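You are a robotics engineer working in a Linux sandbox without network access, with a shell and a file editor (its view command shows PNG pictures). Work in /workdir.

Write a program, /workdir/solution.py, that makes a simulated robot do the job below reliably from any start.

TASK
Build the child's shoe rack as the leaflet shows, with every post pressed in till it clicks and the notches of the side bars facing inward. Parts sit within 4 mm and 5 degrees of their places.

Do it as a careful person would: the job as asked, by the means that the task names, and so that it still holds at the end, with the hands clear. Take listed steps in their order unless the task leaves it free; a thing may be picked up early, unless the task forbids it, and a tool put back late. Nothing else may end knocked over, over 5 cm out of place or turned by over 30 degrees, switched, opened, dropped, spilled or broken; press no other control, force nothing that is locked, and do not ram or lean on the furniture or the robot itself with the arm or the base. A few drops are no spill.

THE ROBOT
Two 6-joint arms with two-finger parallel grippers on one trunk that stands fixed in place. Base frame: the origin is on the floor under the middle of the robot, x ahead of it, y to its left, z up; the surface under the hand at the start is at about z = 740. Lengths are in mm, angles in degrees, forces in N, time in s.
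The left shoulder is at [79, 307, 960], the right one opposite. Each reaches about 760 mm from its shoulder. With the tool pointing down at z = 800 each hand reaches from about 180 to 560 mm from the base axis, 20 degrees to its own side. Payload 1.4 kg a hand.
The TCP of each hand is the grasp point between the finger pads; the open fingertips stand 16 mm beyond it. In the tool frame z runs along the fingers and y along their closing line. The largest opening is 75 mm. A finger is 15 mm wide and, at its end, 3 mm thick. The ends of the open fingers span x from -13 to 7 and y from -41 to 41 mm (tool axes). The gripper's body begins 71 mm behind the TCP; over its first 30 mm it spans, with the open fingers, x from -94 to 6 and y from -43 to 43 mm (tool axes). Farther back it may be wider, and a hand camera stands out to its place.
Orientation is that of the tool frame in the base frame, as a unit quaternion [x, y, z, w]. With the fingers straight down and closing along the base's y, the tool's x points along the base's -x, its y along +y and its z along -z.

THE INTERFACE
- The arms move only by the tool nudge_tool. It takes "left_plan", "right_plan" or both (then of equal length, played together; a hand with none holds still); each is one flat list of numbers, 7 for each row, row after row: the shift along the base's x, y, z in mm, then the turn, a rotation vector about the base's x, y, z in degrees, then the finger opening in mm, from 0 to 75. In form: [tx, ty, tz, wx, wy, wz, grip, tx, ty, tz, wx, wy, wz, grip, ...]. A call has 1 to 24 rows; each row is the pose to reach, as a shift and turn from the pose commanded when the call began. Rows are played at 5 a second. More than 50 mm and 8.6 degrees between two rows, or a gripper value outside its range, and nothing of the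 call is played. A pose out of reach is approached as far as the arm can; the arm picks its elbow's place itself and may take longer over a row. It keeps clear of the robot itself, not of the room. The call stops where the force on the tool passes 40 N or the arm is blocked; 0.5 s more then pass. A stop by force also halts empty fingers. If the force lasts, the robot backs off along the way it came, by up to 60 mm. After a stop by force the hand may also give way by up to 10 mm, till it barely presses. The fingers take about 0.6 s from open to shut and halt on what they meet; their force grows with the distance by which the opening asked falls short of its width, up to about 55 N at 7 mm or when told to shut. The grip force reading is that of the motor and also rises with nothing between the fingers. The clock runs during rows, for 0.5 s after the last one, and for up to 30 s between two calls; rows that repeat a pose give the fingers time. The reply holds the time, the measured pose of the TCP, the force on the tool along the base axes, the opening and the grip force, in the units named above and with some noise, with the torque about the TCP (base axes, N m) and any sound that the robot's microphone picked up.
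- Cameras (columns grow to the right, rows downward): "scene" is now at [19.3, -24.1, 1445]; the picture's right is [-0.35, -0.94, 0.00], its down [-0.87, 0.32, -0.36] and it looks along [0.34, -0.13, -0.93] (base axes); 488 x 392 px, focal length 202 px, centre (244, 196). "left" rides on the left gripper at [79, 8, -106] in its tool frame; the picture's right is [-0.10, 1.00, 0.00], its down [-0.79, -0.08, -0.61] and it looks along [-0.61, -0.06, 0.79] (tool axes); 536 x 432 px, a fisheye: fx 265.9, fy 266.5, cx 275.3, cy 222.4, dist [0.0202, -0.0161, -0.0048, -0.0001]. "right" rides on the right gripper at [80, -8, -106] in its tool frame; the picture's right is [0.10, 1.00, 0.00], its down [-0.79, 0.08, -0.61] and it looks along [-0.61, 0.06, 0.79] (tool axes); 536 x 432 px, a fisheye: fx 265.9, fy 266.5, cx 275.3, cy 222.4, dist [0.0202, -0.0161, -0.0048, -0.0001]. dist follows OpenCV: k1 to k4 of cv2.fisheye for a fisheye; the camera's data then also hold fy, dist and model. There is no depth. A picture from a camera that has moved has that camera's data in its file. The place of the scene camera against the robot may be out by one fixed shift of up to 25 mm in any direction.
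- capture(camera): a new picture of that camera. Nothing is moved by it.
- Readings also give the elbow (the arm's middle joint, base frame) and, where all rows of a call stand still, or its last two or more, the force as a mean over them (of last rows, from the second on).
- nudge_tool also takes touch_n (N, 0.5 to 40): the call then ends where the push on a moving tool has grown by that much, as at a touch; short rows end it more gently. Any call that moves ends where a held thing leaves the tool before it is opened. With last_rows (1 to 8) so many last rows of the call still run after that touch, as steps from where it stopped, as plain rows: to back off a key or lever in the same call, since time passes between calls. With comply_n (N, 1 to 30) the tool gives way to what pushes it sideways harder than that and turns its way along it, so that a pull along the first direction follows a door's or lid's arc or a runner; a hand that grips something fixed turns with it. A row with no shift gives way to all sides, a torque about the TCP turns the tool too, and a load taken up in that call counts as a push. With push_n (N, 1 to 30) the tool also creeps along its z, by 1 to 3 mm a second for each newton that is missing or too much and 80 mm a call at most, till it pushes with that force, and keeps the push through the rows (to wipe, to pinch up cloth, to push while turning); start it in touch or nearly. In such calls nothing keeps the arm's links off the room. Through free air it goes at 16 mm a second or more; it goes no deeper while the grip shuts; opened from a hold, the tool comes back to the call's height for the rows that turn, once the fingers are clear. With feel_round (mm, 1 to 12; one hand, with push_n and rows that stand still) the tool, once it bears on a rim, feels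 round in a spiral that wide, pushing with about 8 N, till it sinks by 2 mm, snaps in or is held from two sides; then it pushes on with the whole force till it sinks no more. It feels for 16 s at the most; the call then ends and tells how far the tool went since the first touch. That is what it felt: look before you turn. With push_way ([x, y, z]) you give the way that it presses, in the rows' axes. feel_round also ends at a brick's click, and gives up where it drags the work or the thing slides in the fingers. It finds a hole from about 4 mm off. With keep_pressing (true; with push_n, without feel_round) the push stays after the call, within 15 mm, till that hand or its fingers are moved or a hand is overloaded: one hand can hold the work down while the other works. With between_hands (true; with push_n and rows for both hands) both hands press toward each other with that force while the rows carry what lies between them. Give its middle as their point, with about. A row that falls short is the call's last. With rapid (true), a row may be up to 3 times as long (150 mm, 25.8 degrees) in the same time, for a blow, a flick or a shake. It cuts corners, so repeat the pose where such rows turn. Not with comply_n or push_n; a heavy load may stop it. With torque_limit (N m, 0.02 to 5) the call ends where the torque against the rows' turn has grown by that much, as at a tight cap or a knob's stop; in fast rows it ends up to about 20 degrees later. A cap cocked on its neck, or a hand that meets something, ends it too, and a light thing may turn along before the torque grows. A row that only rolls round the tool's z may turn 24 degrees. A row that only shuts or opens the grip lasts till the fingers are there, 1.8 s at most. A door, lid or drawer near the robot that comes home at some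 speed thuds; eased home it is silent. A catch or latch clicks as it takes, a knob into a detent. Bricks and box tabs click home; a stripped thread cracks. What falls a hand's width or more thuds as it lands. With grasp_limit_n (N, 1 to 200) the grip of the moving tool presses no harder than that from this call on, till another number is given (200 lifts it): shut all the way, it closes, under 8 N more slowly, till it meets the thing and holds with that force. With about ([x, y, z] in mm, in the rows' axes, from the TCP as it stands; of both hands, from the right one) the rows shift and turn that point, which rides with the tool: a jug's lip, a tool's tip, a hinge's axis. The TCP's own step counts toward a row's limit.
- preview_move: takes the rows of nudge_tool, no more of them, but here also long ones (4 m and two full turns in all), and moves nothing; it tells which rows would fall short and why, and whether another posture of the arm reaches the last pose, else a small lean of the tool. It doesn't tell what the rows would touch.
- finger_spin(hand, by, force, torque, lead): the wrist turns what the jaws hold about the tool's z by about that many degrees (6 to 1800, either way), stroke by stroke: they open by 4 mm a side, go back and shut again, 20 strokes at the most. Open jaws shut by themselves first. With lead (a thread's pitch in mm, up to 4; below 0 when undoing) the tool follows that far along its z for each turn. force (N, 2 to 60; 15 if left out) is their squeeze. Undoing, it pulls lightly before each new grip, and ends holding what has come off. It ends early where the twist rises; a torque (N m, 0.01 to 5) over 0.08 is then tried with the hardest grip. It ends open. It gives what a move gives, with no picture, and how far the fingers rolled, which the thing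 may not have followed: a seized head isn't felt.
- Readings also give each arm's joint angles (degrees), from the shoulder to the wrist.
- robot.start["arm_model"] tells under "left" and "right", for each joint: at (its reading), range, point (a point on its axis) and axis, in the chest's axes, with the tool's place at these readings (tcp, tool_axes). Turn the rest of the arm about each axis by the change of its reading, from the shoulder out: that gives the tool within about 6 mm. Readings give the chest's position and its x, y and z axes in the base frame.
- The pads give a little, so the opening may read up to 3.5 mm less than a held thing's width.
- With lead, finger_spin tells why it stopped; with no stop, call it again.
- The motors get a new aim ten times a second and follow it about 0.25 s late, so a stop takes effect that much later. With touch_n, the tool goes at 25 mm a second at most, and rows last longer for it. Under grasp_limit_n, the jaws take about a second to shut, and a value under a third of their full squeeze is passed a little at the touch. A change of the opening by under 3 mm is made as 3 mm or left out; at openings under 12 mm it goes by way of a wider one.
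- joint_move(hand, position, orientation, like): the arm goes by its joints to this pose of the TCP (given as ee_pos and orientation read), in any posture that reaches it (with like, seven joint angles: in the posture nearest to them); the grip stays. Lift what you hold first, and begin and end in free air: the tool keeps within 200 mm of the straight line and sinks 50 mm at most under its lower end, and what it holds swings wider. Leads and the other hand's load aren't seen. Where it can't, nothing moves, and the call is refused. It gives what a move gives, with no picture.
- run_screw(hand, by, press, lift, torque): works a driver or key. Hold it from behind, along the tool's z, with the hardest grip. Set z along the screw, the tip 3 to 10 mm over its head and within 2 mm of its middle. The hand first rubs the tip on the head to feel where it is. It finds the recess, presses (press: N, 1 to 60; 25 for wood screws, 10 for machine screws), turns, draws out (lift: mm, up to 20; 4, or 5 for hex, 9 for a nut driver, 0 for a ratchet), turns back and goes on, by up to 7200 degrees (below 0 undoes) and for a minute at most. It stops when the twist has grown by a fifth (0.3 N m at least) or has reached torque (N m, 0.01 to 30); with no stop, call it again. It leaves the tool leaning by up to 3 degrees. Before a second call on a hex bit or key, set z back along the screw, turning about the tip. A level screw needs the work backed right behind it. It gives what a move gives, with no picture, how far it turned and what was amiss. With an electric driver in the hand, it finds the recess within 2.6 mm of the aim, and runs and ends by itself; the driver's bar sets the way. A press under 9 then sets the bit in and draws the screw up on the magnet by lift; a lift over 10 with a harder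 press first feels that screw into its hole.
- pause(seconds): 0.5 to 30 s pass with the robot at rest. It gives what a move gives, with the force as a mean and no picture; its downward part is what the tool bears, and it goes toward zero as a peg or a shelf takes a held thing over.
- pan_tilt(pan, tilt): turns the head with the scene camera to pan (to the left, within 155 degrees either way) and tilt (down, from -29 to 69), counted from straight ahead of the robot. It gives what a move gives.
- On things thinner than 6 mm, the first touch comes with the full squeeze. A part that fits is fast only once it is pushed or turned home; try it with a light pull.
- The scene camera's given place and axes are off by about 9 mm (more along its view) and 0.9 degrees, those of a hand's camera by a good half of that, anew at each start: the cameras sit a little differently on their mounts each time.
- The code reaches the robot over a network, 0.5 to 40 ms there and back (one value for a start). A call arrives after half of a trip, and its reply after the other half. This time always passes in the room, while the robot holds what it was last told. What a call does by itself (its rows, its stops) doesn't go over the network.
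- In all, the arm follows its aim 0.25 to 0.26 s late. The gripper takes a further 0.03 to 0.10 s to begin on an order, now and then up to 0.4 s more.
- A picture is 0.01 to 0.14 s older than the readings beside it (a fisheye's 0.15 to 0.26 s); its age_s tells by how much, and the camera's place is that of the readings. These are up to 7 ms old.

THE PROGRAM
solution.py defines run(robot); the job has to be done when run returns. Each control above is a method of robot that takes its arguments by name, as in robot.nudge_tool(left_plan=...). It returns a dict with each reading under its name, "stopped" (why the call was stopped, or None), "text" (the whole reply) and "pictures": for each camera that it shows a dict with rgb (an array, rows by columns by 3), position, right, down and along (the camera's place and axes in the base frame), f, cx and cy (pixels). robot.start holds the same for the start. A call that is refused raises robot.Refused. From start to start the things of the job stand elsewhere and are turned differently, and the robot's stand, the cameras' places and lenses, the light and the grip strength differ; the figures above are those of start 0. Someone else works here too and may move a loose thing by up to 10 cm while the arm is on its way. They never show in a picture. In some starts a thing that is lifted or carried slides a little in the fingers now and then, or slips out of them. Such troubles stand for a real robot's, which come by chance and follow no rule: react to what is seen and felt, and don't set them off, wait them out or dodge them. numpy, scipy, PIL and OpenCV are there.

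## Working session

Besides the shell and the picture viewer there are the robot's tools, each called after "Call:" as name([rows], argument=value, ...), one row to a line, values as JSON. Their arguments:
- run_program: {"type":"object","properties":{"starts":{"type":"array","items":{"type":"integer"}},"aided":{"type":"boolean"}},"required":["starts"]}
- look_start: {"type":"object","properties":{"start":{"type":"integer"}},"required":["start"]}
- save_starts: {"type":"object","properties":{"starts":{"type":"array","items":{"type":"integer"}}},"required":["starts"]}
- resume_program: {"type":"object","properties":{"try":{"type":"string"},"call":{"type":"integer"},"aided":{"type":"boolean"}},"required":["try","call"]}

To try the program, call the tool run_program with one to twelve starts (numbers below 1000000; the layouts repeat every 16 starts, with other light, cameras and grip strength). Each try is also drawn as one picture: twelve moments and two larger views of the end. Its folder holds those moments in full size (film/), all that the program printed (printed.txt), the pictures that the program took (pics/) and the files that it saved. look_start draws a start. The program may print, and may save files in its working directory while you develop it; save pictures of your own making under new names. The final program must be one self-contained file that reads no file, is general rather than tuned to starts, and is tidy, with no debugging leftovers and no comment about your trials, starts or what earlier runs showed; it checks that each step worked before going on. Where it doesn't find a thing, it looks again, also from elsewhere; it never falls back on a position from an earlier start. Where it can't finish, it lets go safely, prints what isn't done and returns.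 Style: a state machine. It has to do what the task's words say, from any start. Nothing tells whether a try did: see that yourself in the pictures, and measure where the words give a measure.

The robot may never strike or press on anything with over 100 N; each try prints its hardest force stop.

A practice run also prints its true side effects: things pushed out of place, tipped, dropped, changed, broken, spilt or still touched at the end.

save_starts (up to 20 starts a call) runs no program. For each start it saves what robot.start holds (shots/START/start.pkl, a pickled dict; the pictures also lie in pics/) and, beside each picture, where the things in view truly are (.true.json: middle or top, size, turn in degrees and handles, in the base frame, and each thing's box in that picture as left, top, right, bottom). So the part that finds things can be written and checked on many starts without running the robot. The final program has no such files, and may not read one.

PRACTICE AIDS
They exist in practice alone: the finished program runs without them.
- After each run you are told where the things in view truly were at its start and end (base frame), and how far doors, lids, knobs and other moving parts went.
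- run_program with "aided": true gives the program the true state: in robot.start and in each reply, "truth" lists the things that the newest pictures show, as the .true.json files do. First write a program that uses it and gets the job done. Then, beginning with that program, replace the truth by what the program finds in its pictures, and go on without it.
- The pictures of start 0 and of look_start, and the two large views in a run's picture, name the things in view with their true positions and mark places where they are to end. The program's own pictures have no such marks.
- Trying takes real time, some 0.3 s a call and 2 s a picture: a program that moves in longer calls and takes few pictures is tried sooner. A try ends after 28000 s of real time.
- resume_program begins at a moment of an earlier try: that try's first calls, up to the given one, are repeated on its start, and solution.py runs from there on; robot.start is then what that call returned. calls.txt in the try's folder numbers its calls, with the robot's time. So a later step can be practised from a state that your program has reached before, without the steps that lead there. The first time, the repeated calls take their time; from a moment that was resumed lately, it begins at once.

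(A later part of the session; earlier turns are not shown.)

```bash
cd /workdir && python dev/t119.py 31.102:573,581,591,596 2>&1 | tail -3; sed -n 720,922p runs/031_start102/trace.txt | grep -v "rows\|choose\|recover\|carry" | cut -c1-170 | tail -60
```

```text
       misfit [  2.2  -3.6 -47.8   1.9  -3.2 -62. ] unsure 24.98
       hovered [ -0.3   0.3 -26.2  -1.1   0.4 -26.2]
       height 15.8
  TROUBLE the rail doesn't go in
#671 review: upper middle rail 
    look #674 left 0.3s known 21 sh0:85/172 mi12:94/53 to13:98/49 ra2:92/63 mi11:80/35 po1:89/106 po9:80/61 po5:68/58 po4:66/30 ra18:100/30 po3:47/20 | shelf [ 0.8 -8.2 -
       misfit [  1.9  -5.3 -51.9   7.2  -5.1 -68.3] unsure 25.70
#675 lay: upper middle rail ('right', 12.7, array([489. ,  -0.5, 996.2]), array([ 1. , -0. , -0.3]))
    look #678 right 0.2s known 21 sh0:97/121 to14:85/33 mi11:95/21 mi12:50/22 po1:31/13 po8:79/28 po3:93/37 po10:106/12 | shelf [-1.  -8.7 -0.8]; rail [-7.3 -8.8  2.2]
       misfit [ -6.1  -8.2 -45.9  -6.3  -7.9 -60.2] unsure 35.47
       hovered [  0.    0.4 -26.9   0.    0.4 -26. ]
       height 14.2
  TROUBLE the rail doesn't go in
#684 review: upper middle rail 
    look #687 left 0.4s known 21 sh0:93/181 mi12:94/109 mi11:88/85 to14:99/75 to13:70/86 ra2:63/52 po1:70/80 po9:85/66 po5:69/62 po10:104/66 po3:81/62 po7:50/66 po6:63/64
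       misfit [  2.7   3.3 -56.3  -5.6   4.  -65.9] unsure 35.99
#688 lay: upper middle rail ('right', 13.5, array([489.2,  -2.3, 997.9]), array([ 0.7, -0. , -0.7]))
    look #691 right 0.2s known 21 sh0:96/216 mi11:90/21 mi12:100/53 to14:93/44 po1:67/21 po8:95/18 po3:77/24 po5:99/57 | shelf [ 0.5 -9.1 -0.8]; rail [-4.1 -9.3  6.9]
       misfit [  0.5  -8.2 -45.7   1.8  -7.9 -61.6] unsure 28.21
       hovered [  0.9  -0.3 -25.2   0.7  -0.2 -26. ]
       height 14.3
  TROUBLE the rail doesn't go in
#697 review: upper middle rail 
    look #700 left 0.3s known 21 sh0:89/182 mi11:88/92 mi12:97/61 ra2:69/155 to14:91/34 po1:61/76 po5:109/62 po7:102/66 po6:95/62 po4:55/42 po9:108/46 po3:110/39 ra18:92/
       misfit [  1.4  -1.3 -51.1  -1.4  -0.7 -67.9] unsure 28.86
#701 lay: upper middle rail ('right', 13.8, array([489. ,  -0.1, 996.2]), array([ 1. , -0. , -0.3]))
    look #706 right 0.2s known 21 sh0:96/123 to14:94/31 mi11:100/18 mi12:87/30 po1:67/15 po8:82/29 po3:92/37 po10:107/20 | shelf [-1.1 -9.2 -0.8]; rail [-6.4 -9.2  2. ]
       misfit [ -4.2 -10.3 -45.6  -3.7  -9.9 -62.1] unsure 39.65
       hovered [ -0.4   0.1 -26.3  -0.2   0.1 -26.2]
       height 10.5
#712 secure: upper middle rail 
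  TROUBLE a move fell short
#714 review: upper middle rail 
    look #718 right 0.3s known 21 sh0:88/337 mi11:96/89 to13:86/65 ra2:89/36 po1:38/81 po6:103/63 po4:111/63 po3:101/56 po10:91/53 po5:77/54 po9:47/26 | shelf [ 2.2 -8.5 
#719 pick: upper near rail ('right', 10.3, array([ 422. , -250.3,  768.7]), array([-0., -0., -1.]))
    look #722 right 0.2s known 21 sh0:82/149 ra2:93/118 po6:87/61 ra18:72/78 | shelf [ 2.1 -7.8 -0.9]; rail [-5.8 -7.4  0. ]
#726 lay: upper near rail ('right', 6.4, array([ 447.3,    3.6, 1001.8]), array([ 0.7, -0. , -0.7]))
    look #730 right 0.2s known 21 sh0:97/273 mi11:73/22 to14:85/53 mi12:100/62 po1:48/21 po7:53/15 po4:58/16 po5:94/57 po3:88/35 | shelf [ 1.6 -8.3 -0.8]; rail [ 3.7 -7.8
       misfit [ -3.   -7.9 -44.1  -2.7  -7.4 -60.9] unsure 9.38
       hovered [ -1.1   0.4 -26.6  -1.2   0.5 -26.7]
       height 2.5
#736 secure: upper near rail 
#738 check_rails: upper far rail 
    look #743 left 0.3s known 21 sh0:98/298 to13:80/125 mi12:81/48 to14:84/95 mi11:98/97 ra2:100/36 po1:93/89 po9:83/54 po10:51/27 po3:23/21 po5:79/44 po8:94/27 po6:63/58
       vote [ -0.  -40.5 256. ] 0.08 0.08
       vote [ -0.   0. 256.] -0.16 -0.16
       vote [ -0.   40.5 256. ] 0.08 0.07
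    look #747 right 0.3s known 21 to14:46/87 to13:62/103 mi12:97/111 sh0:76/38 mi11:92/63 po1:47/51 po9:94/62 po8:46/31 po10:82/33 po3:67/33 po5:107/54 po4:59/25 | shelf 
       vote [ -0.  -40.5 256. ] 0.08 0.08
       vote [ -0.   0. 256.] -0.16 -0.08
       vote [ -0.   40.5 256. ] 0.08 0.08
    look #751 left 0.2s known 21 to13:85/114 to14:88/97 mi11:92/89 sh0:93/15 mi12:97/29 ra2:85/20 po1:100/22 po10:79/23 po7:71/62 po8:90/30 po4:50/31 | shelf [ 0.3 -8.2 -
       vote [ -0.  -40.5 256. ] 0.08 -0.01
       vote [ -0.   0. 256.] -0.06 -0.16
       vote [ -0.   40.5 256. ] 0.08 0.04
    look #755 right 0.3s known 21 to13:62/115 mi12:94/106 to14:53/60 sh0:96/73 mi11:93/28 po1:24/45 po9:88/60 po8:24/19 po10:74/25 po3:68/26 po5:103/56 | shelf [ 0.4 -8.1
       vote [ -0.  -40.5 256. ] 0.08 0.08
       vote [ -0.   0. 256.] -0.16 -0.16
       vote [ -0.   40.5 256. ] 0.08 0.07
#756 finish: upper far rail 
```

View /workdir/v/a.png

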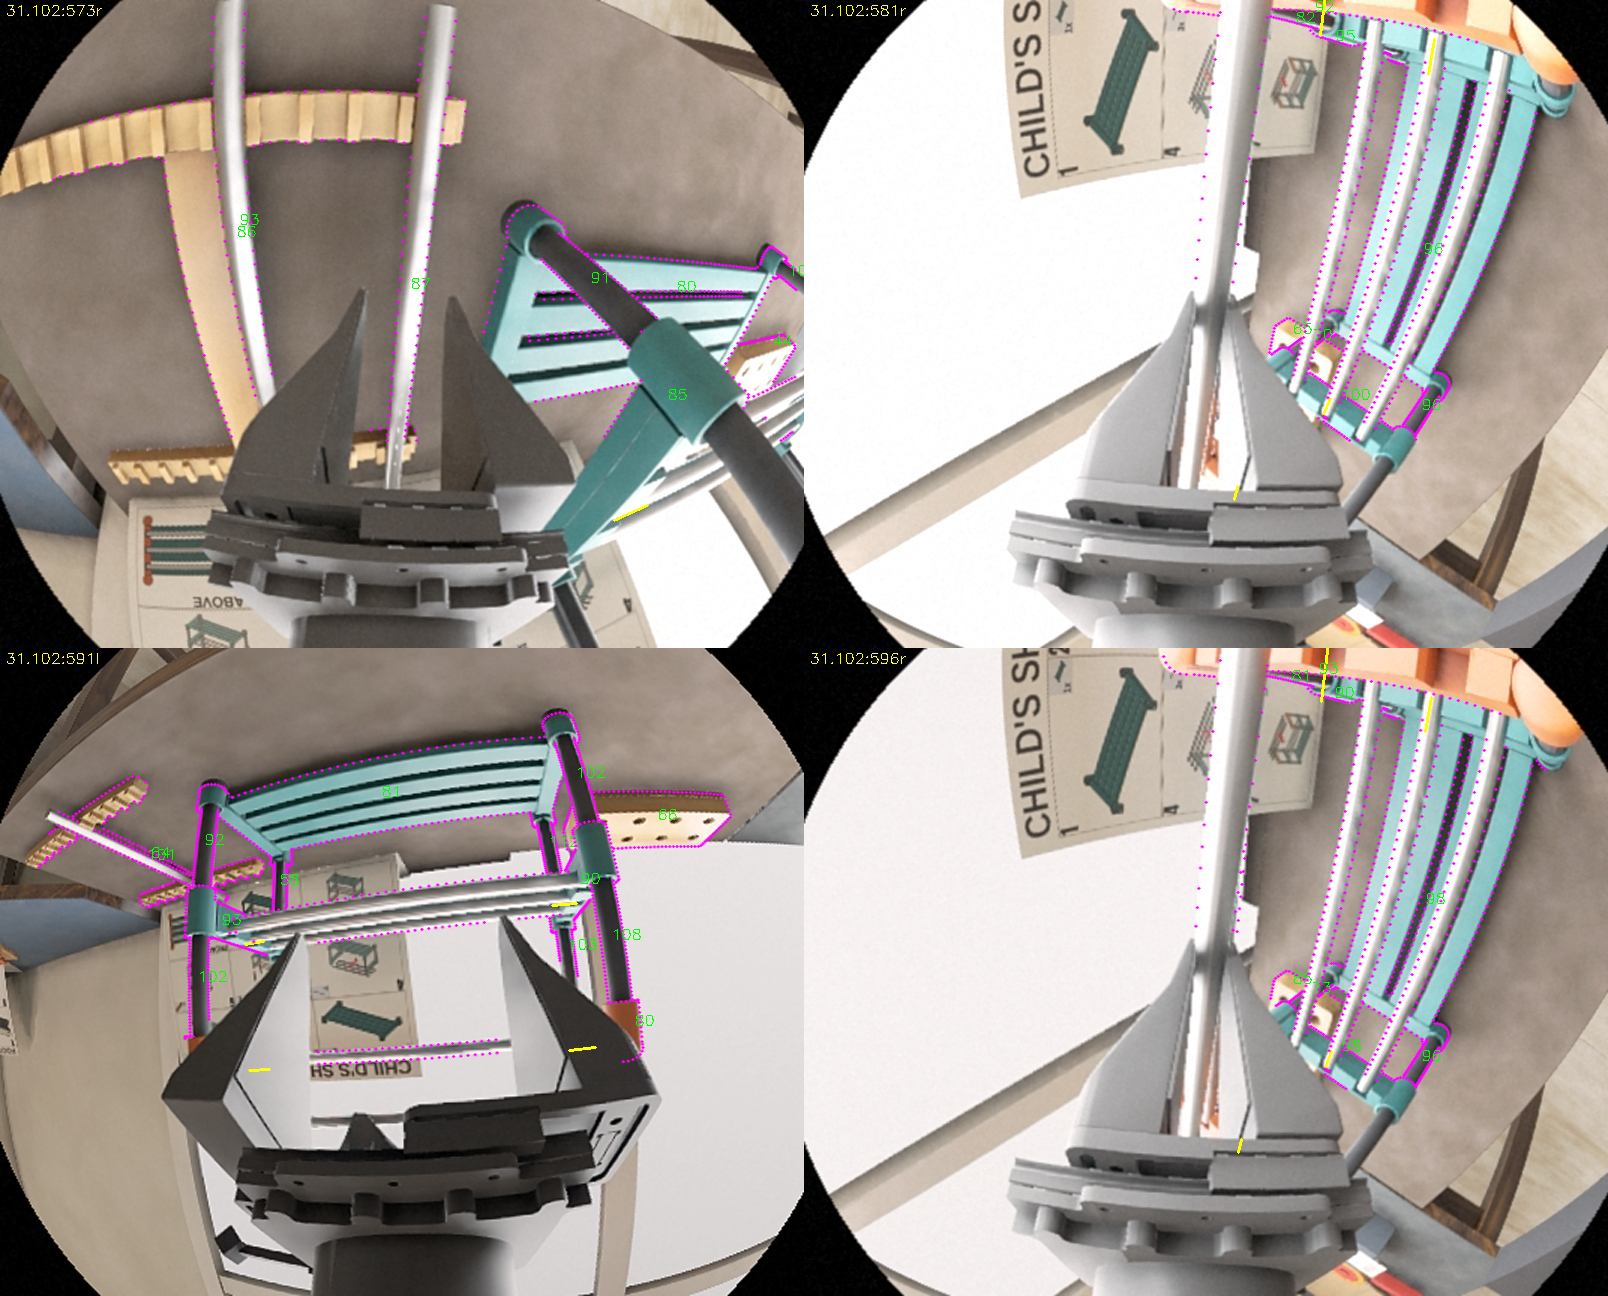

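```bash
cd /workdir && grep -n "def \|^class " src/d_sight.py && sed -n '/def follow_known/,/def discover/p' src/d_sight.py
```

```text
3:def stand_out(rgb, colour):
17:def sample(image, uv):
23:class View:
26:    def __init__(self, name, picture):
37:    def pixels(self, P):
45:    def cover(self, mask, points, grow):
51:    def cover_hand(self, mount, opening):
60:    def shows(self, P, mask=None):
65:    def signal(self, colour):
71:    def slopes(self):
76:    def contrast(self, uv, normal, colour):
81:    def linearise(self, X, points, out):
92:    def edges(self, uv, normal, colour, reach):
94:        def profile(offsets):
108:    def rod_sides(self, X, points, side, doubt):
113:        def pixel_step(way):
136:    def rod_end(self, X, rim, reach):
154:class Fit:
157:    def __init__(self, X, information, slope, share, count):
161:class Sight:
164:    def __init__(self, belief):
168:    def view(self, name, picture):
176:    def surroundings(self, name, but=(), camera=None):
184:    def unhidden(points, beside, colour, things, arms):
201:    def outline(self, view, kind, X, surroundings):
209:    def search(self, view, kind, X, doubt, points, out):
214:        def scattered(width):
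231:    def fit(self, view, kind, start, doubt, surroundings, own=False):
278:    def fit_rod(view, kind, X, doubt, points, ends):
288:        def best_twist():
302:    def fit_known(self, view, thing):
304:        def attempt():
321:    def follow(self, view, thing):
340:    def least_share(thing):
344:    def follow_all(self, view, things):
348:        def prominence(thing):
354:    def follow_known(self, view):
366:    def tell_side(self, view, bar, X):
387:    def vote_on_rail(self, view, rail, T):
404:    def from_above(self, view, height, xs, ys):
410:    def bare(self, view, thing):
421:    def candidates(self, view, thing, depths):
446:    def propped(self, thing, frame, camera):
460:    def locate(self, view, thing, x, y, angle):
486:    def is_plausible(view, kind, X):
499:    def slide(view, X):
512:    def lying_doubt(kind, mm):
516:    def discover(self, view, depths):
543:    def shows_in(self, view, part, T):
549:    def stock(self, view, store):
560:    def restock(self, view, store):
569:    def taken(self, thing, T, but=None):
575:    def back_of_table(self, view):
577:        def step(lines, places):
592:    def find_fingers(self, hand, views):
598:        def strength(uv, normal, used):
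    def follow_known(self, view):
        """Follows all things. Where several are missed at once, it is the arm that is not where it was believed to be."""
        belief = self.belief
        misses = {thing: thing.misses for thing in belief.known()}
        fits = self.follow_all(view, misses)
        missed = [t.misses > misses[t] for t, fit in fits.items() if fit and not (t.base or t.hand or t.kind.round)]
        if sum(missed) > 1 and np.mean(missed) >= 0.5:
            belief.distrust(view.name)
            for thing in misses:
                thing.misses = misses[thing]
            self.follow_all(view, misses)

    def tell_side(self, view, bar, X):
        """Weighs on which side a bar's notches are, by which way round its faces explain the shading better."""
        grid = np.stack(np.meshgrid(np.arange(-8, 8.1, 1), np.arange(-52, 52.1, 1.3), [32.5]), -1).reshape(-1, 3)
        P = apply(X, grid)
        P = P[view.shows(P)]
        P = P[self.unhidden(P, P, None, *self.surroundings(view.name, [bar]))]
        if len(P) < 500:
            return
        shade, left_over = np.log(sample(view.rgb, view.pixels(P)[None])[0].max(1) + 20), []
        for T in (X, X @ turn("z", 180)):
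            eye, rays = inv(T)[:3, 3], unit(P) @ T[:3, :3]
            hit = eye + rays * np.minimum(bar.kind.shape.cast(eye, rays), 1e4)[:, None]
            face = np.select([norm(hit) > 200, hit[:, 2] > 33.6, np.abs(hit[:, 0]) > 9.1, np.abs(hit[:, 2] - 19) < 0.1,
                              np.abs(hit[:, 0] + 6) < 0.1], range(5), 5)
            means = np.bincount(face, shade) / np.maximum(np.bincount(face), 1)
            left_over.append(np.mean((shade - means[face]) ** 2))
        bar.side += np.log(left_over[1] / left_over[0]) * len(P) / len(grid)
        if bar.side < 0:
            bar.side = -bar.side
            self.belief.turn_round(bar)

    def vote_on_rail(self, view, rail, T):
        """For each half of a rail at T: above nil if its edges show there, below if they show better elsewhere or not at all."""
        X, votes = inv(self.belief.camera(view.name)) @ T, []
        eye, close = inv(X)[:3, 3], np.array([[2, 1.6], [1.6, 2]])
        points, side = RAIL.shape.outline(eye, view.focal[0])[0], unit(np.cross(UP, eye))
        points = points[view.shows(apply(X, points))]
        points = points[self.unhidden(apply(X, points), apply(X, points), None, *self.surroundings(view.name, [rail]))]
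        for way in (1, -1):
            half = points[np.abs(way * points[:, 2] - 93) < 53]
            if len(half) < 12 or np.ptp(half[:, 2]) < 50:
                votes.append(0)
                continue
            lever = 0.5 + way * np.array([half[:, 2].min(), half[:, 2].max()]) / RAIL.length
            here, anywhere = (view.rod_sides(X, half, side, close + k * np.outer(lever, lever))[1] for k in (0, 100))
            votes.append(np.clip(here - max(0.38, anywhere - 0.08), -0.16, 0.08))
        return votes

    def from_above(self, view, height, xs, ys):
        """Pixels of a level grid over the table, and its points in the camera's axes."""
        grid = np.stack(np.meshgrid(xs, ys, [TABLE + height], indexing="ij"), -1)[:, :, 0]
        P = apply(inv(self.belief.camera(view.name)), grid)
        return view.pixels(P), P

    def bare(self, view, thing):
        """Mask of the pixels that no other thing and no arm accounts for; a bar also stands out on things of other colours."""
        mask, (things, arms) = view.open.copy(), self.surroundings(view.name, self.belief.group(thing))
        for kind, X in things:
            points = apply(X, kind.shape.points)
            if view.shows(points).any() and (thing.kind not in BARS or kind.colour in (thing.kind.colour, "wood")):
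                view.cover(mask, points, 2)
        for x, y, z, r in arms[arms[:, 2] > arms[:, 3]]:
            view.cover(mask, apply(aligned(UP, unit([x, y, z])), RING * r) + [x, y, z], 1)
        return mask

    def candidates(self, view, thing, depths):
        """Places and headings on the table at which a blob of the thing's colour and size lies, the clearest first."""
        kind = thing.kind
        cell = 2.5 if kind.round else 4.0
        xs, ys = np.arange(*depths, cell), np.arange(-700, 700, cell)
        uv, P = self.from_above(view, 12 if kind.round else 24, xs, ys)
        usable = view.shows(P, self.bare(view, thing)) & (norm(P) < (1100 if view.name == "scene" else 520))
        if usable.sum() < 500:
            return []
        values = sample(view.signal(kind.colour), uv)
        values = np.clip(values - np.median(values[usable]), -0.2, 0.8) * usable.astype(np.float32)
        offsets = np.arange(-int(kind.shape.ball[3] / cell) - 6, 1) * cell
        offsets = np.stack(np.meshgrid(*[np.r_[offsets, -offsets[-2::-1]]] * 2, indexing="ij"), -1)
        headings, responses, hidden = np.arange(0, 180, 2 if kind is RAIL else 5), [], []
        for angle in headings:
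            plan = offsets @ turn("z", angle)[:2, :2]
            beyond = np.min([(np.abs(plan - box[:2]) - box[2:]).max(2) for box in kind.footprint], 0)
            inner, ring = (part / part.sum() for part in (beyond < 0, np.abs(beyond - 9) < 5))
            responses.append(cv2.filter2D(values, -1, inner - ring, borderType=cv2.BORDER_CONSTANT))
            hidden.append(cv2.filter2D(np.float32(~usable), -1, inner) if kind in BARS else 0 * values)
        merits = np.array(responses) * (1 + np.minimum(hidden, 0.6))
        best, which = merits.max(0), merits.argmax(0)
        peaks = np.argwhere((best == maximum_filter(best, int(44 / cell))) & (best > 0.17))
        return [(xs[i], ys[j], headings[which[i, j]]) for i, j in sorted(peaks, key=lambda p: -best[tuple(p)])[:8]]

    def propped(self, thing, frame, camera):
        """A frame on the table, raised toward the camera and tipped so that a part along its x rests on what lies there."""
        along = np.repeat(np.linspace(-0.5, 0.5, 31) * thing.kind.length, 2)
        points, sky = apply(frame, np.c_[along, np.tile([-9, 9], 31), 0 * along]), frame[:3, 3] + 5000 * UP
        heights = np.zeros(len(points))
        for other in self.belief.known():
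            if not (other.hand or other.built or other.kind is POST or other is thing):
                depth = other.kind.shape.cast(apply(inv(other.pose), sky), unit(points - sky) @ other.pose[:3, :3])
                heights = np.maximum(heights, norm(points - sky) - depth)
        slopes = np.linspace(-0.4, 0.4, 41)
        lifts = (heights - np.outer(slopes, along)).max(1)
        toward = camera[:3, 3] - frame[:3, 3]
        return shifted(frame, lifts.min() * toward / toward[2]) @ turn("y", -slopes[lifts.argmin()] / DEG)

    def locate(self, view, thing, x, y, angle):
        """The best fit of the thing, lying in any of its ways, near a place: score, fit, resting pose and its doubt."""
        belief, kind, fits = self.belief, thing.kind, []
        back, flat = inv(belief.camera(view.name)), at(x, y, TABLE) @ turn("z", angle)
        others, arms = self.surroundings(view.name, belief.group(thing))
        riders = [(rider.kind, back @ flat @ inv(thing.pose) @ rider.pose) for rider in belief.group(thing)[1:]]
        surroundings, beds = (others + riders, arms), [(flat, 0)]
        if kind.width and (frame := self.propped(thing, flat, inv(back)))[2, 3] > TABLE + 2:
            beds.append((frame, spread([0, 0, 6], [6, 4, 0])))
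        for rest, (frame, rocking) in itertools.product(kind.rests, beds):
            A = adjoint(inv(frame @ rest)) @ belief.camera_moves(view.name)
            doubt = np.linalg.inv(np.linalg.inv(A @ belief.P @ A.T) + np.linalg.inv(spread(4, 1)))
            T, flaw = frame @ rest, 0.08 * (rest is not kind.rests[0]) + 0.04 * (frame is not flat)
            near, far = (carried(self.lying_doubt(kind, mm) + rocking, frame, T) for mm in (10, 40))
            fit = self.fit(view, kind, back @ T, doubt + near, surroundings)
            if fit and kind is RAIL:
                along, blemish = self.slide(view, fit.pose)
                T, flaw, far = T @ along, flaw + blemish, near
                fit = self.fit(view, kind, fit.pose @ along, spread(1.5, 0.3), surroundings)
            if fit and fit.count > 30 and self.is_plausible(view, kind, fit.pose) and not self.taken(thing, inv(back) @ fit.pose):
                fits.append((fit.share - flaw, fit, T, far))
            if fits and fits[-1][0] > 0.85:
                break
        return max(fits, key=lambda f: f[0], default=(0,))

    @staticmethod
    def is_plausible(view, kind, X):
        """Whether both ends of a find are in view, a post isn't a stretch of something longer, and a bar has its hue."""
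        if kind is POST:
            hue = sample(view.signal(kind.colour), view.pixels(apply(X, np.outer([-72, -46, 46, 72], UP))))
            if np.abs(np.diff(hue))[::2].min() < 0.15:
                return False
        if kind in BARS:
            red, green, _ = np.log(sample(view.rgb, view.pixels(apply(X, kind.balls[None, :, :3])))[0] + 10).T
            if np.percentile(green - red if kind.colour == "teal" else red - green - 0.12, 65) < 0.2:
                return False
        return view.shows(apply(X, kind.ends)).all()

    @staticmethod
    def slide(view, X):
        """The shift of a rail along itself to the ends of its bright line; and how far gaps or blurred ends speak against it."""
        z, length = np.arange(-300, 301), int(RAIL.length)
        lines = apply(X, z[:, None, None] * UP + np.outer([0, -10, 10], unit(np.cross(UP, inv(X)[:3, 3]))))
        values, shown = sample(view.signal("silver"), view.pixels(lines)), view.shows(lines[:, 0])
        ridge = (np.clip(values[:, 0] - values[:, 1:].mean(1), 0, 0.4) - 0.15) * shown
        rise = 8 * gaussian_filter1d(values[:, 0], 2.5, order=1) * shown
        ends = np.clip([rise[:-length], -rise[length:]], 0, 0.6)
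        best = np.argmax(np.convolve(ridge, np.ones(length + 1), "valid") / 20 + ends.sum(0))
        broken = np.mean(ridge[best:best + length] < -0.08) > 0.1
        return at(0, 0, z[best] + length / 2), 0.18 * broken + (ends[:, best].max() < 0.3)

    @staticmethod
    def lying_doubt(kind, mm):
        height = 2 if kind.round else 0.2
        return spread([mm, mm, height], [0.1, 0.08 * height + 0.1, min(8, 0.8 * mm / kind.length / DEG)])

    def discover(self, view, depths):
```

```bash
cd /workdir && cat src/c_belief.py
```

```text
# ---------------------------------------------------------------- what is believed about the arms and the things

class Thing:
    """One thing of the kit. Its pose is None while it is not found, and counts from the tool while it is held."""

    def __init__(self, kind, slot):
        self.kind, self.slot = kind, slot
        self.pose = self.hand = self.base = None
        self.built = False
        self.side = 0.0
        self.seen = self.misses = self.searches = 0
        self.last_seen = np.array([400.0, 300.0])


class Belief:
    """A Kalman filter over the errors of both arms' joints, the cameras' mounts and the poses of the things.

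    A joint truly stands at its reading plus an offset, its play, its sag under the arm's weight and a slow drift.
    """

    PLAY = np.array([0.22, 0.16, 0.1, 0.08, 0.12, 0.1]) * DEG
    SAG = np.array([0, 0.1, 0.1, 0.5, 0.5, 0]) * DEG
    USUAL_TORQUE = np.array([0, 7, 5.5, 0.5, 0, 0])
    DRIFT = np.array([0.12, 0.12, 0.15, 0.15, 0.15, 0.15]) * DEG

    def __init__(self, start):
        self.kin = {hand: Kinematics(start, hand) for hand in HANDS}
        self.joints = {"left": slice(0, 24), "right": slice(24, 48)}
        self.lenses = {"left": slice(48, 54), "right": slice(54, 60), "scene": slice(60, 66)}
        self.things = [Thing(kind, slice(66 + 6 * i, 72 + 6 * i)) for i, kind in enumerate(KIT)]
        self.shelf = self.things[0]
        self.size = self.things[-1].slot.stop
        self.P = np.zeros((self.size, self.size))
        self.errors = {hand: np.r_[np.zeros(6), self.PLAY, self.SAG, np.zeros(6)] for hand in HANDS}
        self.mounts = dict(MOUNTS, scene=np.eye(4))
        self.q, self.lean, self.opening = {}, {}, {}
        for hand in HANDS:
            deviations = np.r_[np.full(6, 1.8 * DEG), np.full(6, 0.06 * DEG), 0.7 * self.SAG, self.DRIFT]
            self.P[self.joints[hand], self.joints[hand]] = np.diag(deviations ** 2)
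            self.P[self.lenses[hand], self.lenses[hand]] = spread([2.5, 2.5, 7], 0.35)

    def of(self, *kinds):
        return [t for t in self.things if t.kind in kinds]

    def known(self):
        return [t for t in self.things if t.pose is not None]

    def held(self, hand):
        return next((t for t in self.things if t.hand == hand), None)

    def group(self, thing):
        """The thing and all that stands in it."""
        return [thing] + [t for t in self.known() if t.base is thing]

    # The arms.

    def moved(self, hand, q, lean, opening):
        """Takes new joint readings, and the side (-1 to 1) toward which each joint was last driven."""
        if hand in self.q:
            keep = np.exp(-norm(q - self.q[hand]) / (60 * DEG))
            drift = np.arange(self.size)[self.joints[hand]][18:]
            self.errors[hand][18:] *= keep
            self.P[drift] *= keep
            self.P[:, drift] *= keep
            self.P[drift, drift] += (1.02 - keep ** 2) * self.DRIFT ** 2 + (0.04 * DEG * (lean - self.lean[hand])) ** 2
        self.q[hand], self.lean[hand], self.opening[hand] = q, lean, opening

    def jolt(self, hand, size=1.0):
        """The arm is bent by a touch, or springs back from one."""
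        drift = np.arange(self.size)[self.joints[hand]][18:]
        self.P[drift, drift] += (size * self.DRIFT) ** 2

    def distrust(self, hand):
        offsets = np.arange(self.size)[self.joints[hand]][:6]
        self.P[offsets, offsets] += (0.8 * DEG) ** 2

    def head_at(self, T):
        slot = self.lenses["scene"]
        self.mounts["scene"], self.P[slot], self.P[:, slot] = T, 0, 0
        self.P[slot, slot] = spread(16, 0.7)

    def error_terms(self, hand, q, lean):
        sag = self.kin[hand].weight_torque(q) - self.USUAL_TORQUE
        return np.hstack([np.eye(6), np.diag(-lean), np.diag(sag), np.eye(6)])

    def joint_error(self, hand, q, lean):
        return self.error_terms(hand, q, lean) @ self.errors[hand]

    def angles(self, hand):
        return self.q[hand] + self.joint_error(hand, self.q[hand], self.lean[hand])

    def tool(self, hand):
        return self.kin[hand].forward(self.angles(hand))

    def arm(self, hand):
        return arm_balls(self.kin[hand], self.angles(hand), self.opening[hand])[0]

    # Poses, and how they move (as twists in the base frame) with the filter's state.

    def camera(self, name):
        return self.tool(name) @ self.mounts[name] if name in HANDS else self.mounts[name]

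    def where(self, thing):
        return self.tool(thing.hand) @ thing.pose if thing.hand else thing.pose

    def hand_moves(self, hand):
        moves = np.zeros((6, self.size))
        if hand in HANDS:
            terms = self.error_terms(hand, self.q[hand], self.lean[hand])
            moves[:, self.joints[hand]] = self.kin[hand].jacobian(self.angles(hand), np.zeros(3)) @ terms
        return moves

    def camera_moves(self, name):
        moves = self.hand_moves(name)
        moves[:, self.lenses[name]] = adjoint(self.camera(name))
        return moves

    def thing_moves(self, thing):
        moves = self.hand_moves(thing.hand)
        moves[:, thing.slot] = adjoint(self.where(thing))
        return moves

    def doubt(self, thing, moves):
        """Covariance of the thing's pose, in its own axes, against something that moves as given."""
        A = adjoint(inv(self.where(thing))) @ (self.thing_moves(thing) - moves)
        return A @ self.P @ A.T

    # Measurements.

    def observe(self, residual, information, slope):
        """Weighs in a cost r' H r / 2 + slope' r; residual() gives the twist r and its derivative by the state."""
        total = np.zeros(self.size)
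        for _ in range(3):
            r, A = residual()
            PA = self.P @ A.T
            gain = PA @ np.linalg.inv(np.eye(6) + information @ A @ PA)
            step = -gain @ (information @ (r - A @ total) + slope) - total
            total += step
            for hand in HANDS:
                self.errors[hand] += step[self.joints[hand]]
            for name, slot in self.lenses.items():
                self.mounts[name] = self.mounts[name] @ twist(step[slot])
            for thing in self.known():
                thing.pose = thing.pose @ twist(step[thing.slot])
            if np.abs(A @ step)[:3].max() < 1.5 and np.abs(A @ step)[3:].max() < 0.5 * DEG:
                break
        self.P -= gain @ information @ PA.T
        self.P = (self.P + self.P.T) / 2

    def observe_thing(self, name, thing, fit):
        def residual():
            T = self.where(thing)
            moves = self.thing_moves(thing) - self.camera_moves(name)
            return local(self.camera(name) @ fit.pose, T), adjoint(inv(T)) @ moves
        self.observe(residual, fit.information, fit.slope)

    def observe_mount(self, hand, mount, information, slope):
        self.observe(lambda: (local(mount, self.mounts[hand]), np.eye(self.size)[self.lenses[hand]]), information, slope)

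    # Things that are moved.

    def derive(self, thing, A, noise):
        """From now on the thing's error is A times the state, plus noise."""
        rows = A @ self.P
        self.P[thing.slot], self.P[:, thing.slot] = rows, rows.T
        self.P[thing.slot, thing.slot] = rows @ A.T + noise

    def put(self, thing, T, noise, base=None):
        """Sets a thing, with all that stands in it, down at T: by itself or fixed to a base."""
        riders = [(rider, inv(thing.pose) @ rider.pose) for rider in self.group(thing)[1:]]
        thing.pose, thing.hand, thing.base, thing.misses = T, None, base, 0
        moves = self.thing_moves(base) if base else np.zeros((6, self.size))
        self.derive(thing, adjoint(inv(T)) @ moves, noise)
        for rider, seat in riders:
            self.put(rider, T @ seat, SEATED, thing)

    def loosen(self, thing, frame, covariance):
        """The thing, with all that stands in it, may have moved by a twist in the axes of the frame."""
        A = np.zeros((self.size, 6))
        for member in self.group(thing):
            A[member.slot] = adjoint(inv(self.where(member)) @ frame)
        self.P += A @ covariance @ A.T

    def unsettle(self, thing, size=1.0):
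        """Allows for a thing having slid: between the jaws if it is held, else on what it stands on."""
        if thing.hand:
            frame, doubt = self.tool(thing.hand), spread([3, 0.2, 3], [0.3, 3, 0.3])
            doubt += carried(spread([0, 0, 4], 0), np.eye(4), frame)
        else:
            frame, doubt = at(*thing.pose[:3, 3]), spread([2, 2, 0.02], [0.01, 0.01, 150 / thing.kind.length])
        self.loosen(thing, frame, doubt * size ** 2)

    def hand_to(self, thing, hand):
        """The thing stays where it is, and rides with the hand (or, for None, with nothing) from now on."""
        T = self.where(thing)
        self.derive(thing, adjoint(inv(T)) @ (self.thing_moves(thing) - self.hand_moves(hand)), 0)
        thing.pose, thing.hand, thing.base = inv(self.tool(hand)) @ T if hand else T, hand, None

    def clamp(self, thing):
        """The jaws have centred the held thing and laid it against their faces."""
        R, y = thing.pose[:3, :3], np.array([0, 1.0, 0])
        if thing.kind.round:
            T = aligned(R[:, 2], unit(R[:, 2] * [1, 0, 1])) @ thing.pose
        else:
            face = R[:, 0] if abs(R[1, 0]) > abs(R[1, 2]) else R[:, 2]
            T = aligned(face, np.sign(face[1]) * y) @ thing.pose
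        thing.pose = shifted(T, -y * apply(T, thing.kind.shape.ball[:3])[1])
        A = adjoint(thing.pose)
        free = np.linalg.solve(A, np.diag([1, 0, 1, 0, 1, 0]) @ A)
        noise = carried(spread([1, 0.25, 1], [0.3, 1.5, 0.3]), np.eye(4), thing.pose)
        self.derive(thing, free @ np.eye(self.size)[thing.slot], noise)

    def turn_round(self, thing):
        """A bar's notches are on its other side."""
        thing.pose = thing.pose @ turn("z", 180)
        self.derive(thing, adjoint(turn("z", 180)) @ np.eye(self.size)[thing.slot], 0)

    def lose(self, thing):
        thing.last_seen, thing.searches = self.where(thing)[:2, 3], 0
        thing.pose = thing.hand = thing.base = None
        thing.built, thing.side, thing.misses = False, 0.0, 0
```

```bash
cd /workdir && sed -n 100,353p src/d_sight.py
```

```text
        merit = np.minimum(fall, 0.25) * np.exp(-0.5 * (steps / reach[:, None]) ** 2) + 0.2 * fall
        best = np.argmax(np.where(peak, merit, -9), 1)
        offset = steps[best]
        near = profile(offset[:, None] + np.arange(-2, 2.1, 0.5))
        step = near[:, :1] - near[:, -1:]
        inside = np.sum((near - near[:, -1:]) * step, 2) / (np.sum(step ** 2, 2) + 1e-3)
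        return offset + np.clip(np.clip(inside, -0.2, 1.2).sum(1) / 2 - 2.25, -1, 1), peak.any(1)

    def rod_sides(self, X, points, side, doubt):
        """How far a rod is off to the side at its first and last points in view, how well it shows, and mm per pixel.

        A glossy rod may be lighter or darker than what is behind it; but it has two sharp edges, and is even all along.
        """
        def pixel_step(way):
            return self.pixels(apply(X, axis + way / 2)) - self.pixels(apply(X, axis - way / 2))
        axis, radius = points * UP, np.abs(points[0] @ side)
        pixel = 1 / np.median(norm(pixel_step(side)))
        step = max(pixel / 4, 0.2)
        reach = int(min(3 * np.sqrt(doubt.diagonal().max()) + pixel, 25) / step)
        middle, half = reach + int((radius + 6 * pixel) / step), round(radius / step)
        strip = self.pixels(apply(X, axis[:, None] + np.arange(-middle, middle + 1)[:, None] * step * side))
        (dx, dy), tangent = (sample(slope, strip) for slope in self.slopes), unit(pixel_step(UP))[:, None]
        across, along = norm(dx * tangent[..., 1:] - dy * tangent[..., :1]), norm(dx * tangent[..., :1] + dy * tangent[..., 1:])
        sharp = np.maximum(across - gaussian_filter1d(across, 2 * pixel / step, axis=1), 0)
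        edge = gaussian_filter1d(sharp / (sharp + 0.03), pixel / step / 2, axis=1)
        uneven = uniform_filter1d(along / (along + 0.06), max(1, int((2 * radius - 3 * pixel) / step)), axis=1)
        shifts = np.stack(np.meshgrid(*[np.arange(-reach, reach + 1)] * 2), -1).reshape(-1, 2)
        oddness = np.sum(shifts @ np.linalg.inv(doubt) * shifts, 1) * step ** 2
        shifts, oddness = shifts[oddness < 12], oddness[oddness < 12]
        share = (points[:, 2] - points[:, 2].min()) / np.ptp(points[:, 2])
        rows, columns = np.arange(len(points)), middle + np.round(shifts @ [1 - share, share]).astype(int)
        inward = [np.sign(points @ side).astype(int) * (half - round(k * pixel / step)) for k in (0, 0.5, 1)]
        score = np.max([edge[rows, columns + k].mean(1) for k in inward], 0) - uneven[rows, columns].mean(1) / 4
        best = np.argmax(score - 0.025 * oddness)
        return shifts[best] * step, score[best], pixel

    def rod_end(self, X, rim, reach):
        """How far along its z a rod's end is from this rim; NaN if it isn't clear within so many mm.

        Whatever the rod mirrors, it looks alike all along; so the first sharp change on the way out is its end.
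        """
        way = np.sign(rim[0, 2]) * UP
        pixel = 1 / norm(np.diff(self.pixels(apply(X, [rim[0], rim[0] + way])), axis=0))[0]
        reach = min(2 + reach / pixel, 25)
        steps = np.arange(-reach - 10, reach + 3, 0.25)
        lines = apply(X, rim[:, None] + (pixel * steps[:, None] - BEVEL) * way)
        change = gaussian_filter1d(np.log(sample(self.rgb, self.pixels(lines)) + 20), 3, axis=1, order=1)
        change = np.mean(np.tanh(10 * norm(change)), 0)
        sharp = (change >= maximum_filter(change, 9)) & (change > max(0.2, 0.35 * change.max()))
        first = steps[np.argmax(sharp)]
        clear = sharp.any() and abs(first) <= reach and pixel < 2 and self.shows(lines).mean() > 0.9
        return first * pixel * way[2] if clear else np.nan


class Fit:
    """A thing's pose in a camera's axes, what the picture tells about it, and the share of its outline that was met."""

    def __init__(self, X, information, slope, share, count):
        self.pose, self.information, self.slope, self.share, self.count = X, information, slope, share, count


class Sight:
    """Lays the outlines of the things over the edges in a picture, and finds things that are not known."""

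    def __init__(self, belief):
        self.belief = belief
        self.random = np.random.default_rng(0)

    def view(self, name, picture):
        view = View(name, picture)
        if name in HANDS:
            view.cover_hand(self.belief.mounts[name], self.belief.opening[name])
        else:
            self.belief.head_at(view.given)
        return view

    def surroundings(self, name, but=(), camera=None):
        """The arms and the things that may stand in the way, in the camera's axes."""
        back = inv(self.belief.camera(name) if camera is None else camera)
        things = [(t.kind, back @ self.belief.where(t)) for t in self.belief.known() if t not in but]
        arms = np.vstack([self.belief.arm(hand) for hand in HANDS if hand != name])
        return things, moved_balls(back, arms) + [0, 0, 0, 3]

    @staticmethod
    def unhidden(points, beside, colour, things, arms):
        """Which points are in plain view, with nothing of like colour behind the points beside them."""
        rays, far = unit(np.vstack([points, beside])), np.tile(norm(points), 2)
        outer = np.arange(len(rays)) >= len(points)
        depth = cast_balls(arms, np.zeros(3), rays).min(1)
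        bad = (depth < far) | (outer & np.isfinite(depth) & (colour == "black"))
        for kind, X in things:
            eye, turned_rays = inv(X)[:3, 3], rays @ X[:3, :3]
            near = np.flatnonzero(np.isfinite(cast_balls(kind.shape.ball[None] + [0, 0, 0, 4], eye, turned_rays)))
            if len(near):
                depth = kind.shape.cast(eye, turned_rays[near])
                alike = np.isfinite(depth) & (kind.colour == colour)
                if colour == "black":
                    alike |= kind.shape.shows_hole(eye, turned_rays[near])
                bad[near] |= (depth < far[near] - 0.5) | (outer[near] & alike)
        return ~bad.reshape(2, -1).any(0)

    def outline(self, view, kind, X, surroundings):
        points, out = kind.shape.outline(inv(X)[:3, 3], view.focal[0])
        P = apply(X, points)
        pixel = out @ X[:3, :3].T * norm(P)[:, None] / view.focal[0]
        keep = np.flatnonzero(view.shows(P))
        keep = keep[self.unhidden((P - pixel)[keep], (P + 3 * pixel)[keep], kind.colour, *surroundings)]
        return points[keep], out[keep]

    def search(self, view, kind, X, doubt, points, out):
        """Tries poses within the doubt for the best contrast across the outline.

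        First come tries at random, far and wide and then near by; then tries along each of the thing's axes.
        """
        def scattered(width):
            width = width * (sizes > 0.8)
            return width * self.random.uniform(-1, 1, (int(np.clip(np.prod(np.maximum(1, width * sizes)), 40, 12000)), 6))
        every = max(1, len(points) // 100)
        uv, normal, moves = view.linearise(X, points[::every], out[::every])
        root = np.linalg.cholesky(doubt)
        _, sizes, ways = np.linalg.svd((normal[:, None] @ moves)[:, 0] @ root / np.sqrt(len(uv)), full_matrices=False)
        if sizes[0] < 1.2:
            return X
        twists, near, best = ways @ root.T, np.minimum(1, 2.5 / sizes), np.zeros(6)
        slides = np.vstack([np.outer(np.linspace(-4, 4, 41), way) for way in unit(np.linalg.inv(twists)[:3])])
        for steps in (scattered(2.8), scattered(near), slides, scattered(near)):
            tries = best + np.vstack([np.zeros(6), steps])
            there = uv + (tries @ twists @ moves.reshape(-1, 6).T).reshape(len(tries), -1, 2)
            best = tries[np.argmax(view.contrast(there, normal, kind.colour).mean(1) - 0.002 * np.sum(tries ** 2, 1))]
        return X @ twist(best @ twists)

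    def fit(self, view, kind, start, doubt, surroundings, own=False):
        """The pose near start at which the outline meets the picture's edges; None if too little of it is in view.

        Three more unknowns tell how much wider it looks than it is. A hand sees its own load only roughly, end on.
        A rod goes by its shading, but a post that lies on the table by its hue. Glare may eat into a bar on the
        window's side, so its outline tells little about depth.
        """
        doubt = doubt + spread(0.05, 0.02)
        points, out = self.outline(view, kind, start, surroundings)
        if len(points) < 12:
            return None
        if kind is RAIL or kind is POST and (self.belief.camera(view.name) @ start)[2, 3] > TABLE + 40:
            return self.fit_rod(view, kind, start, doubt, points, not own)
        X = self.search(view, kind, start, doubt, points, out)
        prior, H = np.diag(np.repeat([0.0, 3.0], [6, 3])), None
        prior[:6, :6] = np.linalg.inv(doubt)
        for _ in range(3):
            points, out = self.outline(view, kind, X, surroundings)
            if len(points) < 12:
                return None
            uv, normal, moves = view.linearise(X, points, out)
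            J = np.c_[(normal[:, None] @ moves)[:, 0], np.ones(len(uv)), (uv - uv.mean(0)) / norm(uv.std(0))]
            unsure = np.linalg.inv(prior + (J.T @ J / len(J) if H is None else H / 20))
            reach = np.clip(1.5 + 1.5 * np.sqrt(np.sum(J @ unsure * J, 1)), 2, 18)
            offset, found = view.edges(uv, normal, kind.colour, reach)
            lit = (out @ (self.belief.camera(view.name) @ X)[0, :3] > 0.6) & (kind in BARS)
            glare = lit & (sample(view.rgb, uv + (offset[:, None] + 2) * normal).min(1) > 190)
            x, away = np.zeros(9), np.r_[local(start, X), 0, 0, 0]
            for scale in (2, 1, 0.5, 0, 0):
                residual = offset - J @ x
                weight = (found & ~glare) * 4 * min(1, 80 / len(uv)) / (1 + (residual / (0.7 + scale * reach / 3)) ** 2) ** 2
                H = J.T @ (weight[:, None] * J)
                x = np.linalg.solve(H + prior, J.T @ (weight * offset) - prior @ away)
            X = X @ twist(x[:6])
        residual = offset - J @ x
        information = H[:6, :6] - H[:6, 6:] @ np.linalg.solve((H + prior)[6:, 6:], H[6:, :6])
        floor = spread(1.2, 4) if own else spread(0.2, 0.4 / norm(np.ptp(points, axis=0)) / DEG)
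        ray = points.mean(0) - inv(X)[:3, 3]
        if kind in BARS:
            floor[:3, :3] += np.outer(ray, ray) * 0.015 ** 2
            floor[3:, 3:] += (np.eye(3) - np.outer(unit(ray), unit(ray))) * (2.5 * DEG) ** 2
        floor = carried(floor, at(*points.mean(0)), np.eye(4)) * max(1, norm(ray) / view.focal[0]) ** 2
        blunt = np.linalg.inv(np.eye(6) + information @ floor)
        share = np.mean(found & (np.abs(residual) < 1.2))
        return Fit(X, blunt @ information, -blunt @ J[:, :6].T @ (weight * residual), share, len(J))

    @staticmethod
    def fit_rod(view, kind, X, doubt, points, ends):
        """Fits a rod by its sides, and by those ends whose faces don't mirror the light into the camera."""
        eye, rim = inv(X)[:3, 3], np.abs(points[:, 2]) >= kind.length / 2
        side, sides = unit(np.cross(UP, eye)), points[~rim]
        if len(sides) < 12:
            return None
        J = np.array([np.r_[side, np.cross(z * UP, side)] for z in (sides[:, 2].min(), sides[:, 2].max())])
        offsets, score, pixel = view.rod_sides(X, sides, side, J @ doubt @ J.T + 0.3 * np.eye(2))
        noise = np.full(2, (0.3 + 0.4 * pixel) * (1 + (kind is RAIL)) * max(1, 0.6 / max(score, 0.1)))

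        def best_twist():
            return doubt @ J.T @ np.linalg.solve(J @ doubt @ J.T + np.diag(noise ** 2), offsets)
        aside = X @ twist(best_twist())
        for end in (points[rim & (points[:, 2] * way > 0)] for way in (-1, 1) if ends):
            if len(end) > 2 and (kind is RAIL or np.sign(end[0, 2]) * eye[2] < kind.length / 2):
                square = unit(np.cross(side, end.mean(0) - eye))
                row = np.r_[square, np.cross(end.mean(0), square)]
                shift = view.rod_end(aside, end, 3 * np.sqrt(row @ doubt @ row) / abs(square[2]))
                if np.isfinite(shift):
                    offsets = np.r_[offsets, shift * square[2] + row @ local(X, aside)]
                    J, noise = np.vstack([J, row]), np.r_[noise, (0.5 + pixel) * (1 + (kind is RAIL)) + 0.3 * abs(shift)]
        x, weighted = best_twist(), J.T / noise ** 2
        return Fit(X @ twist(x), weighted @ J, -weighted @ (offsets - J @ x), score / 0.7, len(points))

    def fit_known(self, view, thing):
        """Fits a thing near where it is believed to be; if that goes poorly, allows for greater errors where it helps."""
        def attempt():
            X = inv(belief.camera(view.name)) @ belief.where(thing)
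            doubt = belief.doubt(thing, belief.camera_moves(view.name))
            return self.fit(view, thing.kind, X, doubt, surroundings, thing.hand == view.name)
        belief, surroundings = self.belief, self.surroundings(view.name, [thing])
        fit, narrow = attempt(), belief.P.copy()
        poor = 0.35 if thing.kind.round else 0.75
        if not fit or fit.count < 25 or fit.share > poor or thing.kind.round and thing.base or view.name in ("scene", thing.hand):
            return fit
        belief.jolt(view.name, 2.5)
        belief.unsettle(thing.base or thing, 2)
        wider = attempt()
        if wider and wider.share > 0.55 and wider.share * min(wider.count, fit.count) > (fit.share + 0.15) * fit.count:
            return wider
        belief.P = narrow
        return fit

    def follow(self, view, thing):
        """Refines a known thing's pose, and counts whether it was seen or missed.

        A rail in the air or in its notches mirrors too much to be of use.
        """
        belief = self.belief
        if thing.kind is RAIL and (thing.hand or thing.built):
            return None
        fit = self.fit_known(view, thing)
        if fit and fit.share > self.least_share(thing):
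            belief.observe_thing(view.name, thing, fit)
            thing.seen, thing.misses = thing.seen + 1, 0
            if thing.kind in BARS and not thing.built and abs(thing.side) < 2:
                self.tell_side(view, thing, fit.pose)
        elif fit and fit.count > (90 if thing.kind is SHELF else 25) and (fit.share < 0.35 or thing.misses):
            thing.misses += 1
        return fit

    @staticmethod
    def least_share(thing):
        """How much of its outline a thing has to show. A shelf that is off by one slat still shows over half of it."""
        return max(0.5, 0.78 - 0.02 * thing.misses) if thing.kind is SHELF and thing.misses else 0.5

    def follow_all(self, view, things):
        """Follows the things, the largest in the picture first and rods last, since the first steady the camera's pose."""
        back = inv(self.belief.camera(view.name))

        def prominence(thing):
            P = apply(back @ self.belief.where(thing), thing.kind.shape.points)
            size = np.sum(view.shows(P) * thing.kind.shape.step / norm(P))
            return not thing.kind.round, size * (0.3 if thing.kind in STORES else 1)
        return {thing: self.follow(view, thing) for thing in sorted(things, key=prominence, reverse=True)}
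```

```bash
cd /workdir && cat > dev/t127.py <<'E'
import glob,re,sys,numpy as np
np.set_printoptions(precision=1,suppress=True,linewidth=150)
def vec(s): return np.array([float(x) for x in s.replace(',',' ').split()])
rows=[]
for f in sorted(glob.glob('/workdir/runs/0[23]*/trace.txt')):
    L=open(f).read().split('\n'); state=None; pick=None
    for i,l in enumerate(L):
        m=re.match(r'#\d+ (\w+): (.*)',l)
        if m:
            state=m.group(1); name=m.group(2)
            a=re.findall(r'array\(\[([^\]]*)\]\)',name)
            z=vec(a[1]) if len(a)>1 else None
            if state=='pick': first=True
            continue
        m=re.search(r'\| shelf \[([^\]]*)\]; rail \[([^\]]*)\]',l)
        if m and 'look' in l:
            d=vec(m.group(2))-vec(m.group(1))
            if state=='lay' and first:
                first=False
                h=[float(x.split()[1]) for x in L[i:i+12] if x.strip().startswith('height')]
                rows.append((f.split('/')[3],name.split('(')[0],-d,z,h[0] if h else np.nan))
print(len(rows))
S=np.array([r[2]@r[3] for r in rows]); print('along z pct',np.percentile(S,[1,5,25,50,75,90,95,99]))
for r in rows:
    if abs(r[2][2])>4 or abs(r[2]@r[3])>5 or r[4]>7: print(r[0],r[1],r[2],r[3],r[4])
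E
python dev/t127.py | tail -50
```

```text
431
along z pct [-2.7 -1.9 -0.7  0.1  0.9  1.6  2.2  8.6]
024_start12 upper far rail  [ 1.1 -5.2 -6.6] [ 0.3 -0.3 -0.9] 6.6
024_start12 upper far rail  [ 1.3 -5.3 -7.8] [ 0.3 -0.3 -0.9] 6.8
024_start12 upper far rail  [ 0.6 -3.1 -6.6] [ 0.3 -0.3 -0.9] 7.5
024_start12 upper far rail  [ 1.7 -8.4 -7.4] [ 0.3 -0.3 -0.9] 7.3
024_start12 upper far rail  [  1.7 -11.1  -7. ] [ 0.3 -0.3 -0.9] 7.5
024_start6 upper far rail  [-0.3  5.6 -3.1] [ 0.4 -0.4 -0.8] 7.9
025_start9 lower middle rail  [-0.1  1.5 -4.6] [ 0.2  0.1 -1. ] 4.2
025_start9 lower near rail  [ 0.5  2.  -4.8] [ 0.3  0.1 -1. ] 4.6
026_start3 upper far rail  [-0.3  7.  -0.4] [ 0.5 -0.1 -0.9] 12.4
026_start3 upper middle rail  [-2.  -4.3 -5.6] [ 0.3  0.3 -0.9] 7.6
028_start20 lower far rail  [  1.7   0.2 -14.1] [ 0.3 -0.  -1. ] 8.9
029_start32 upper far rail  [-1.4  1.5 -4.8] [ 0.2  0.3 -0.9] 5.2
031_start102 upper middle rail  [  8.7  -0.4 -11.4] [ 0.7 -0.  -0.7] 21.4
031_start134 lower far rail  [ 0.6  1.6 -4.9] [ 0.5  0.3 -0.8] 4.7
```

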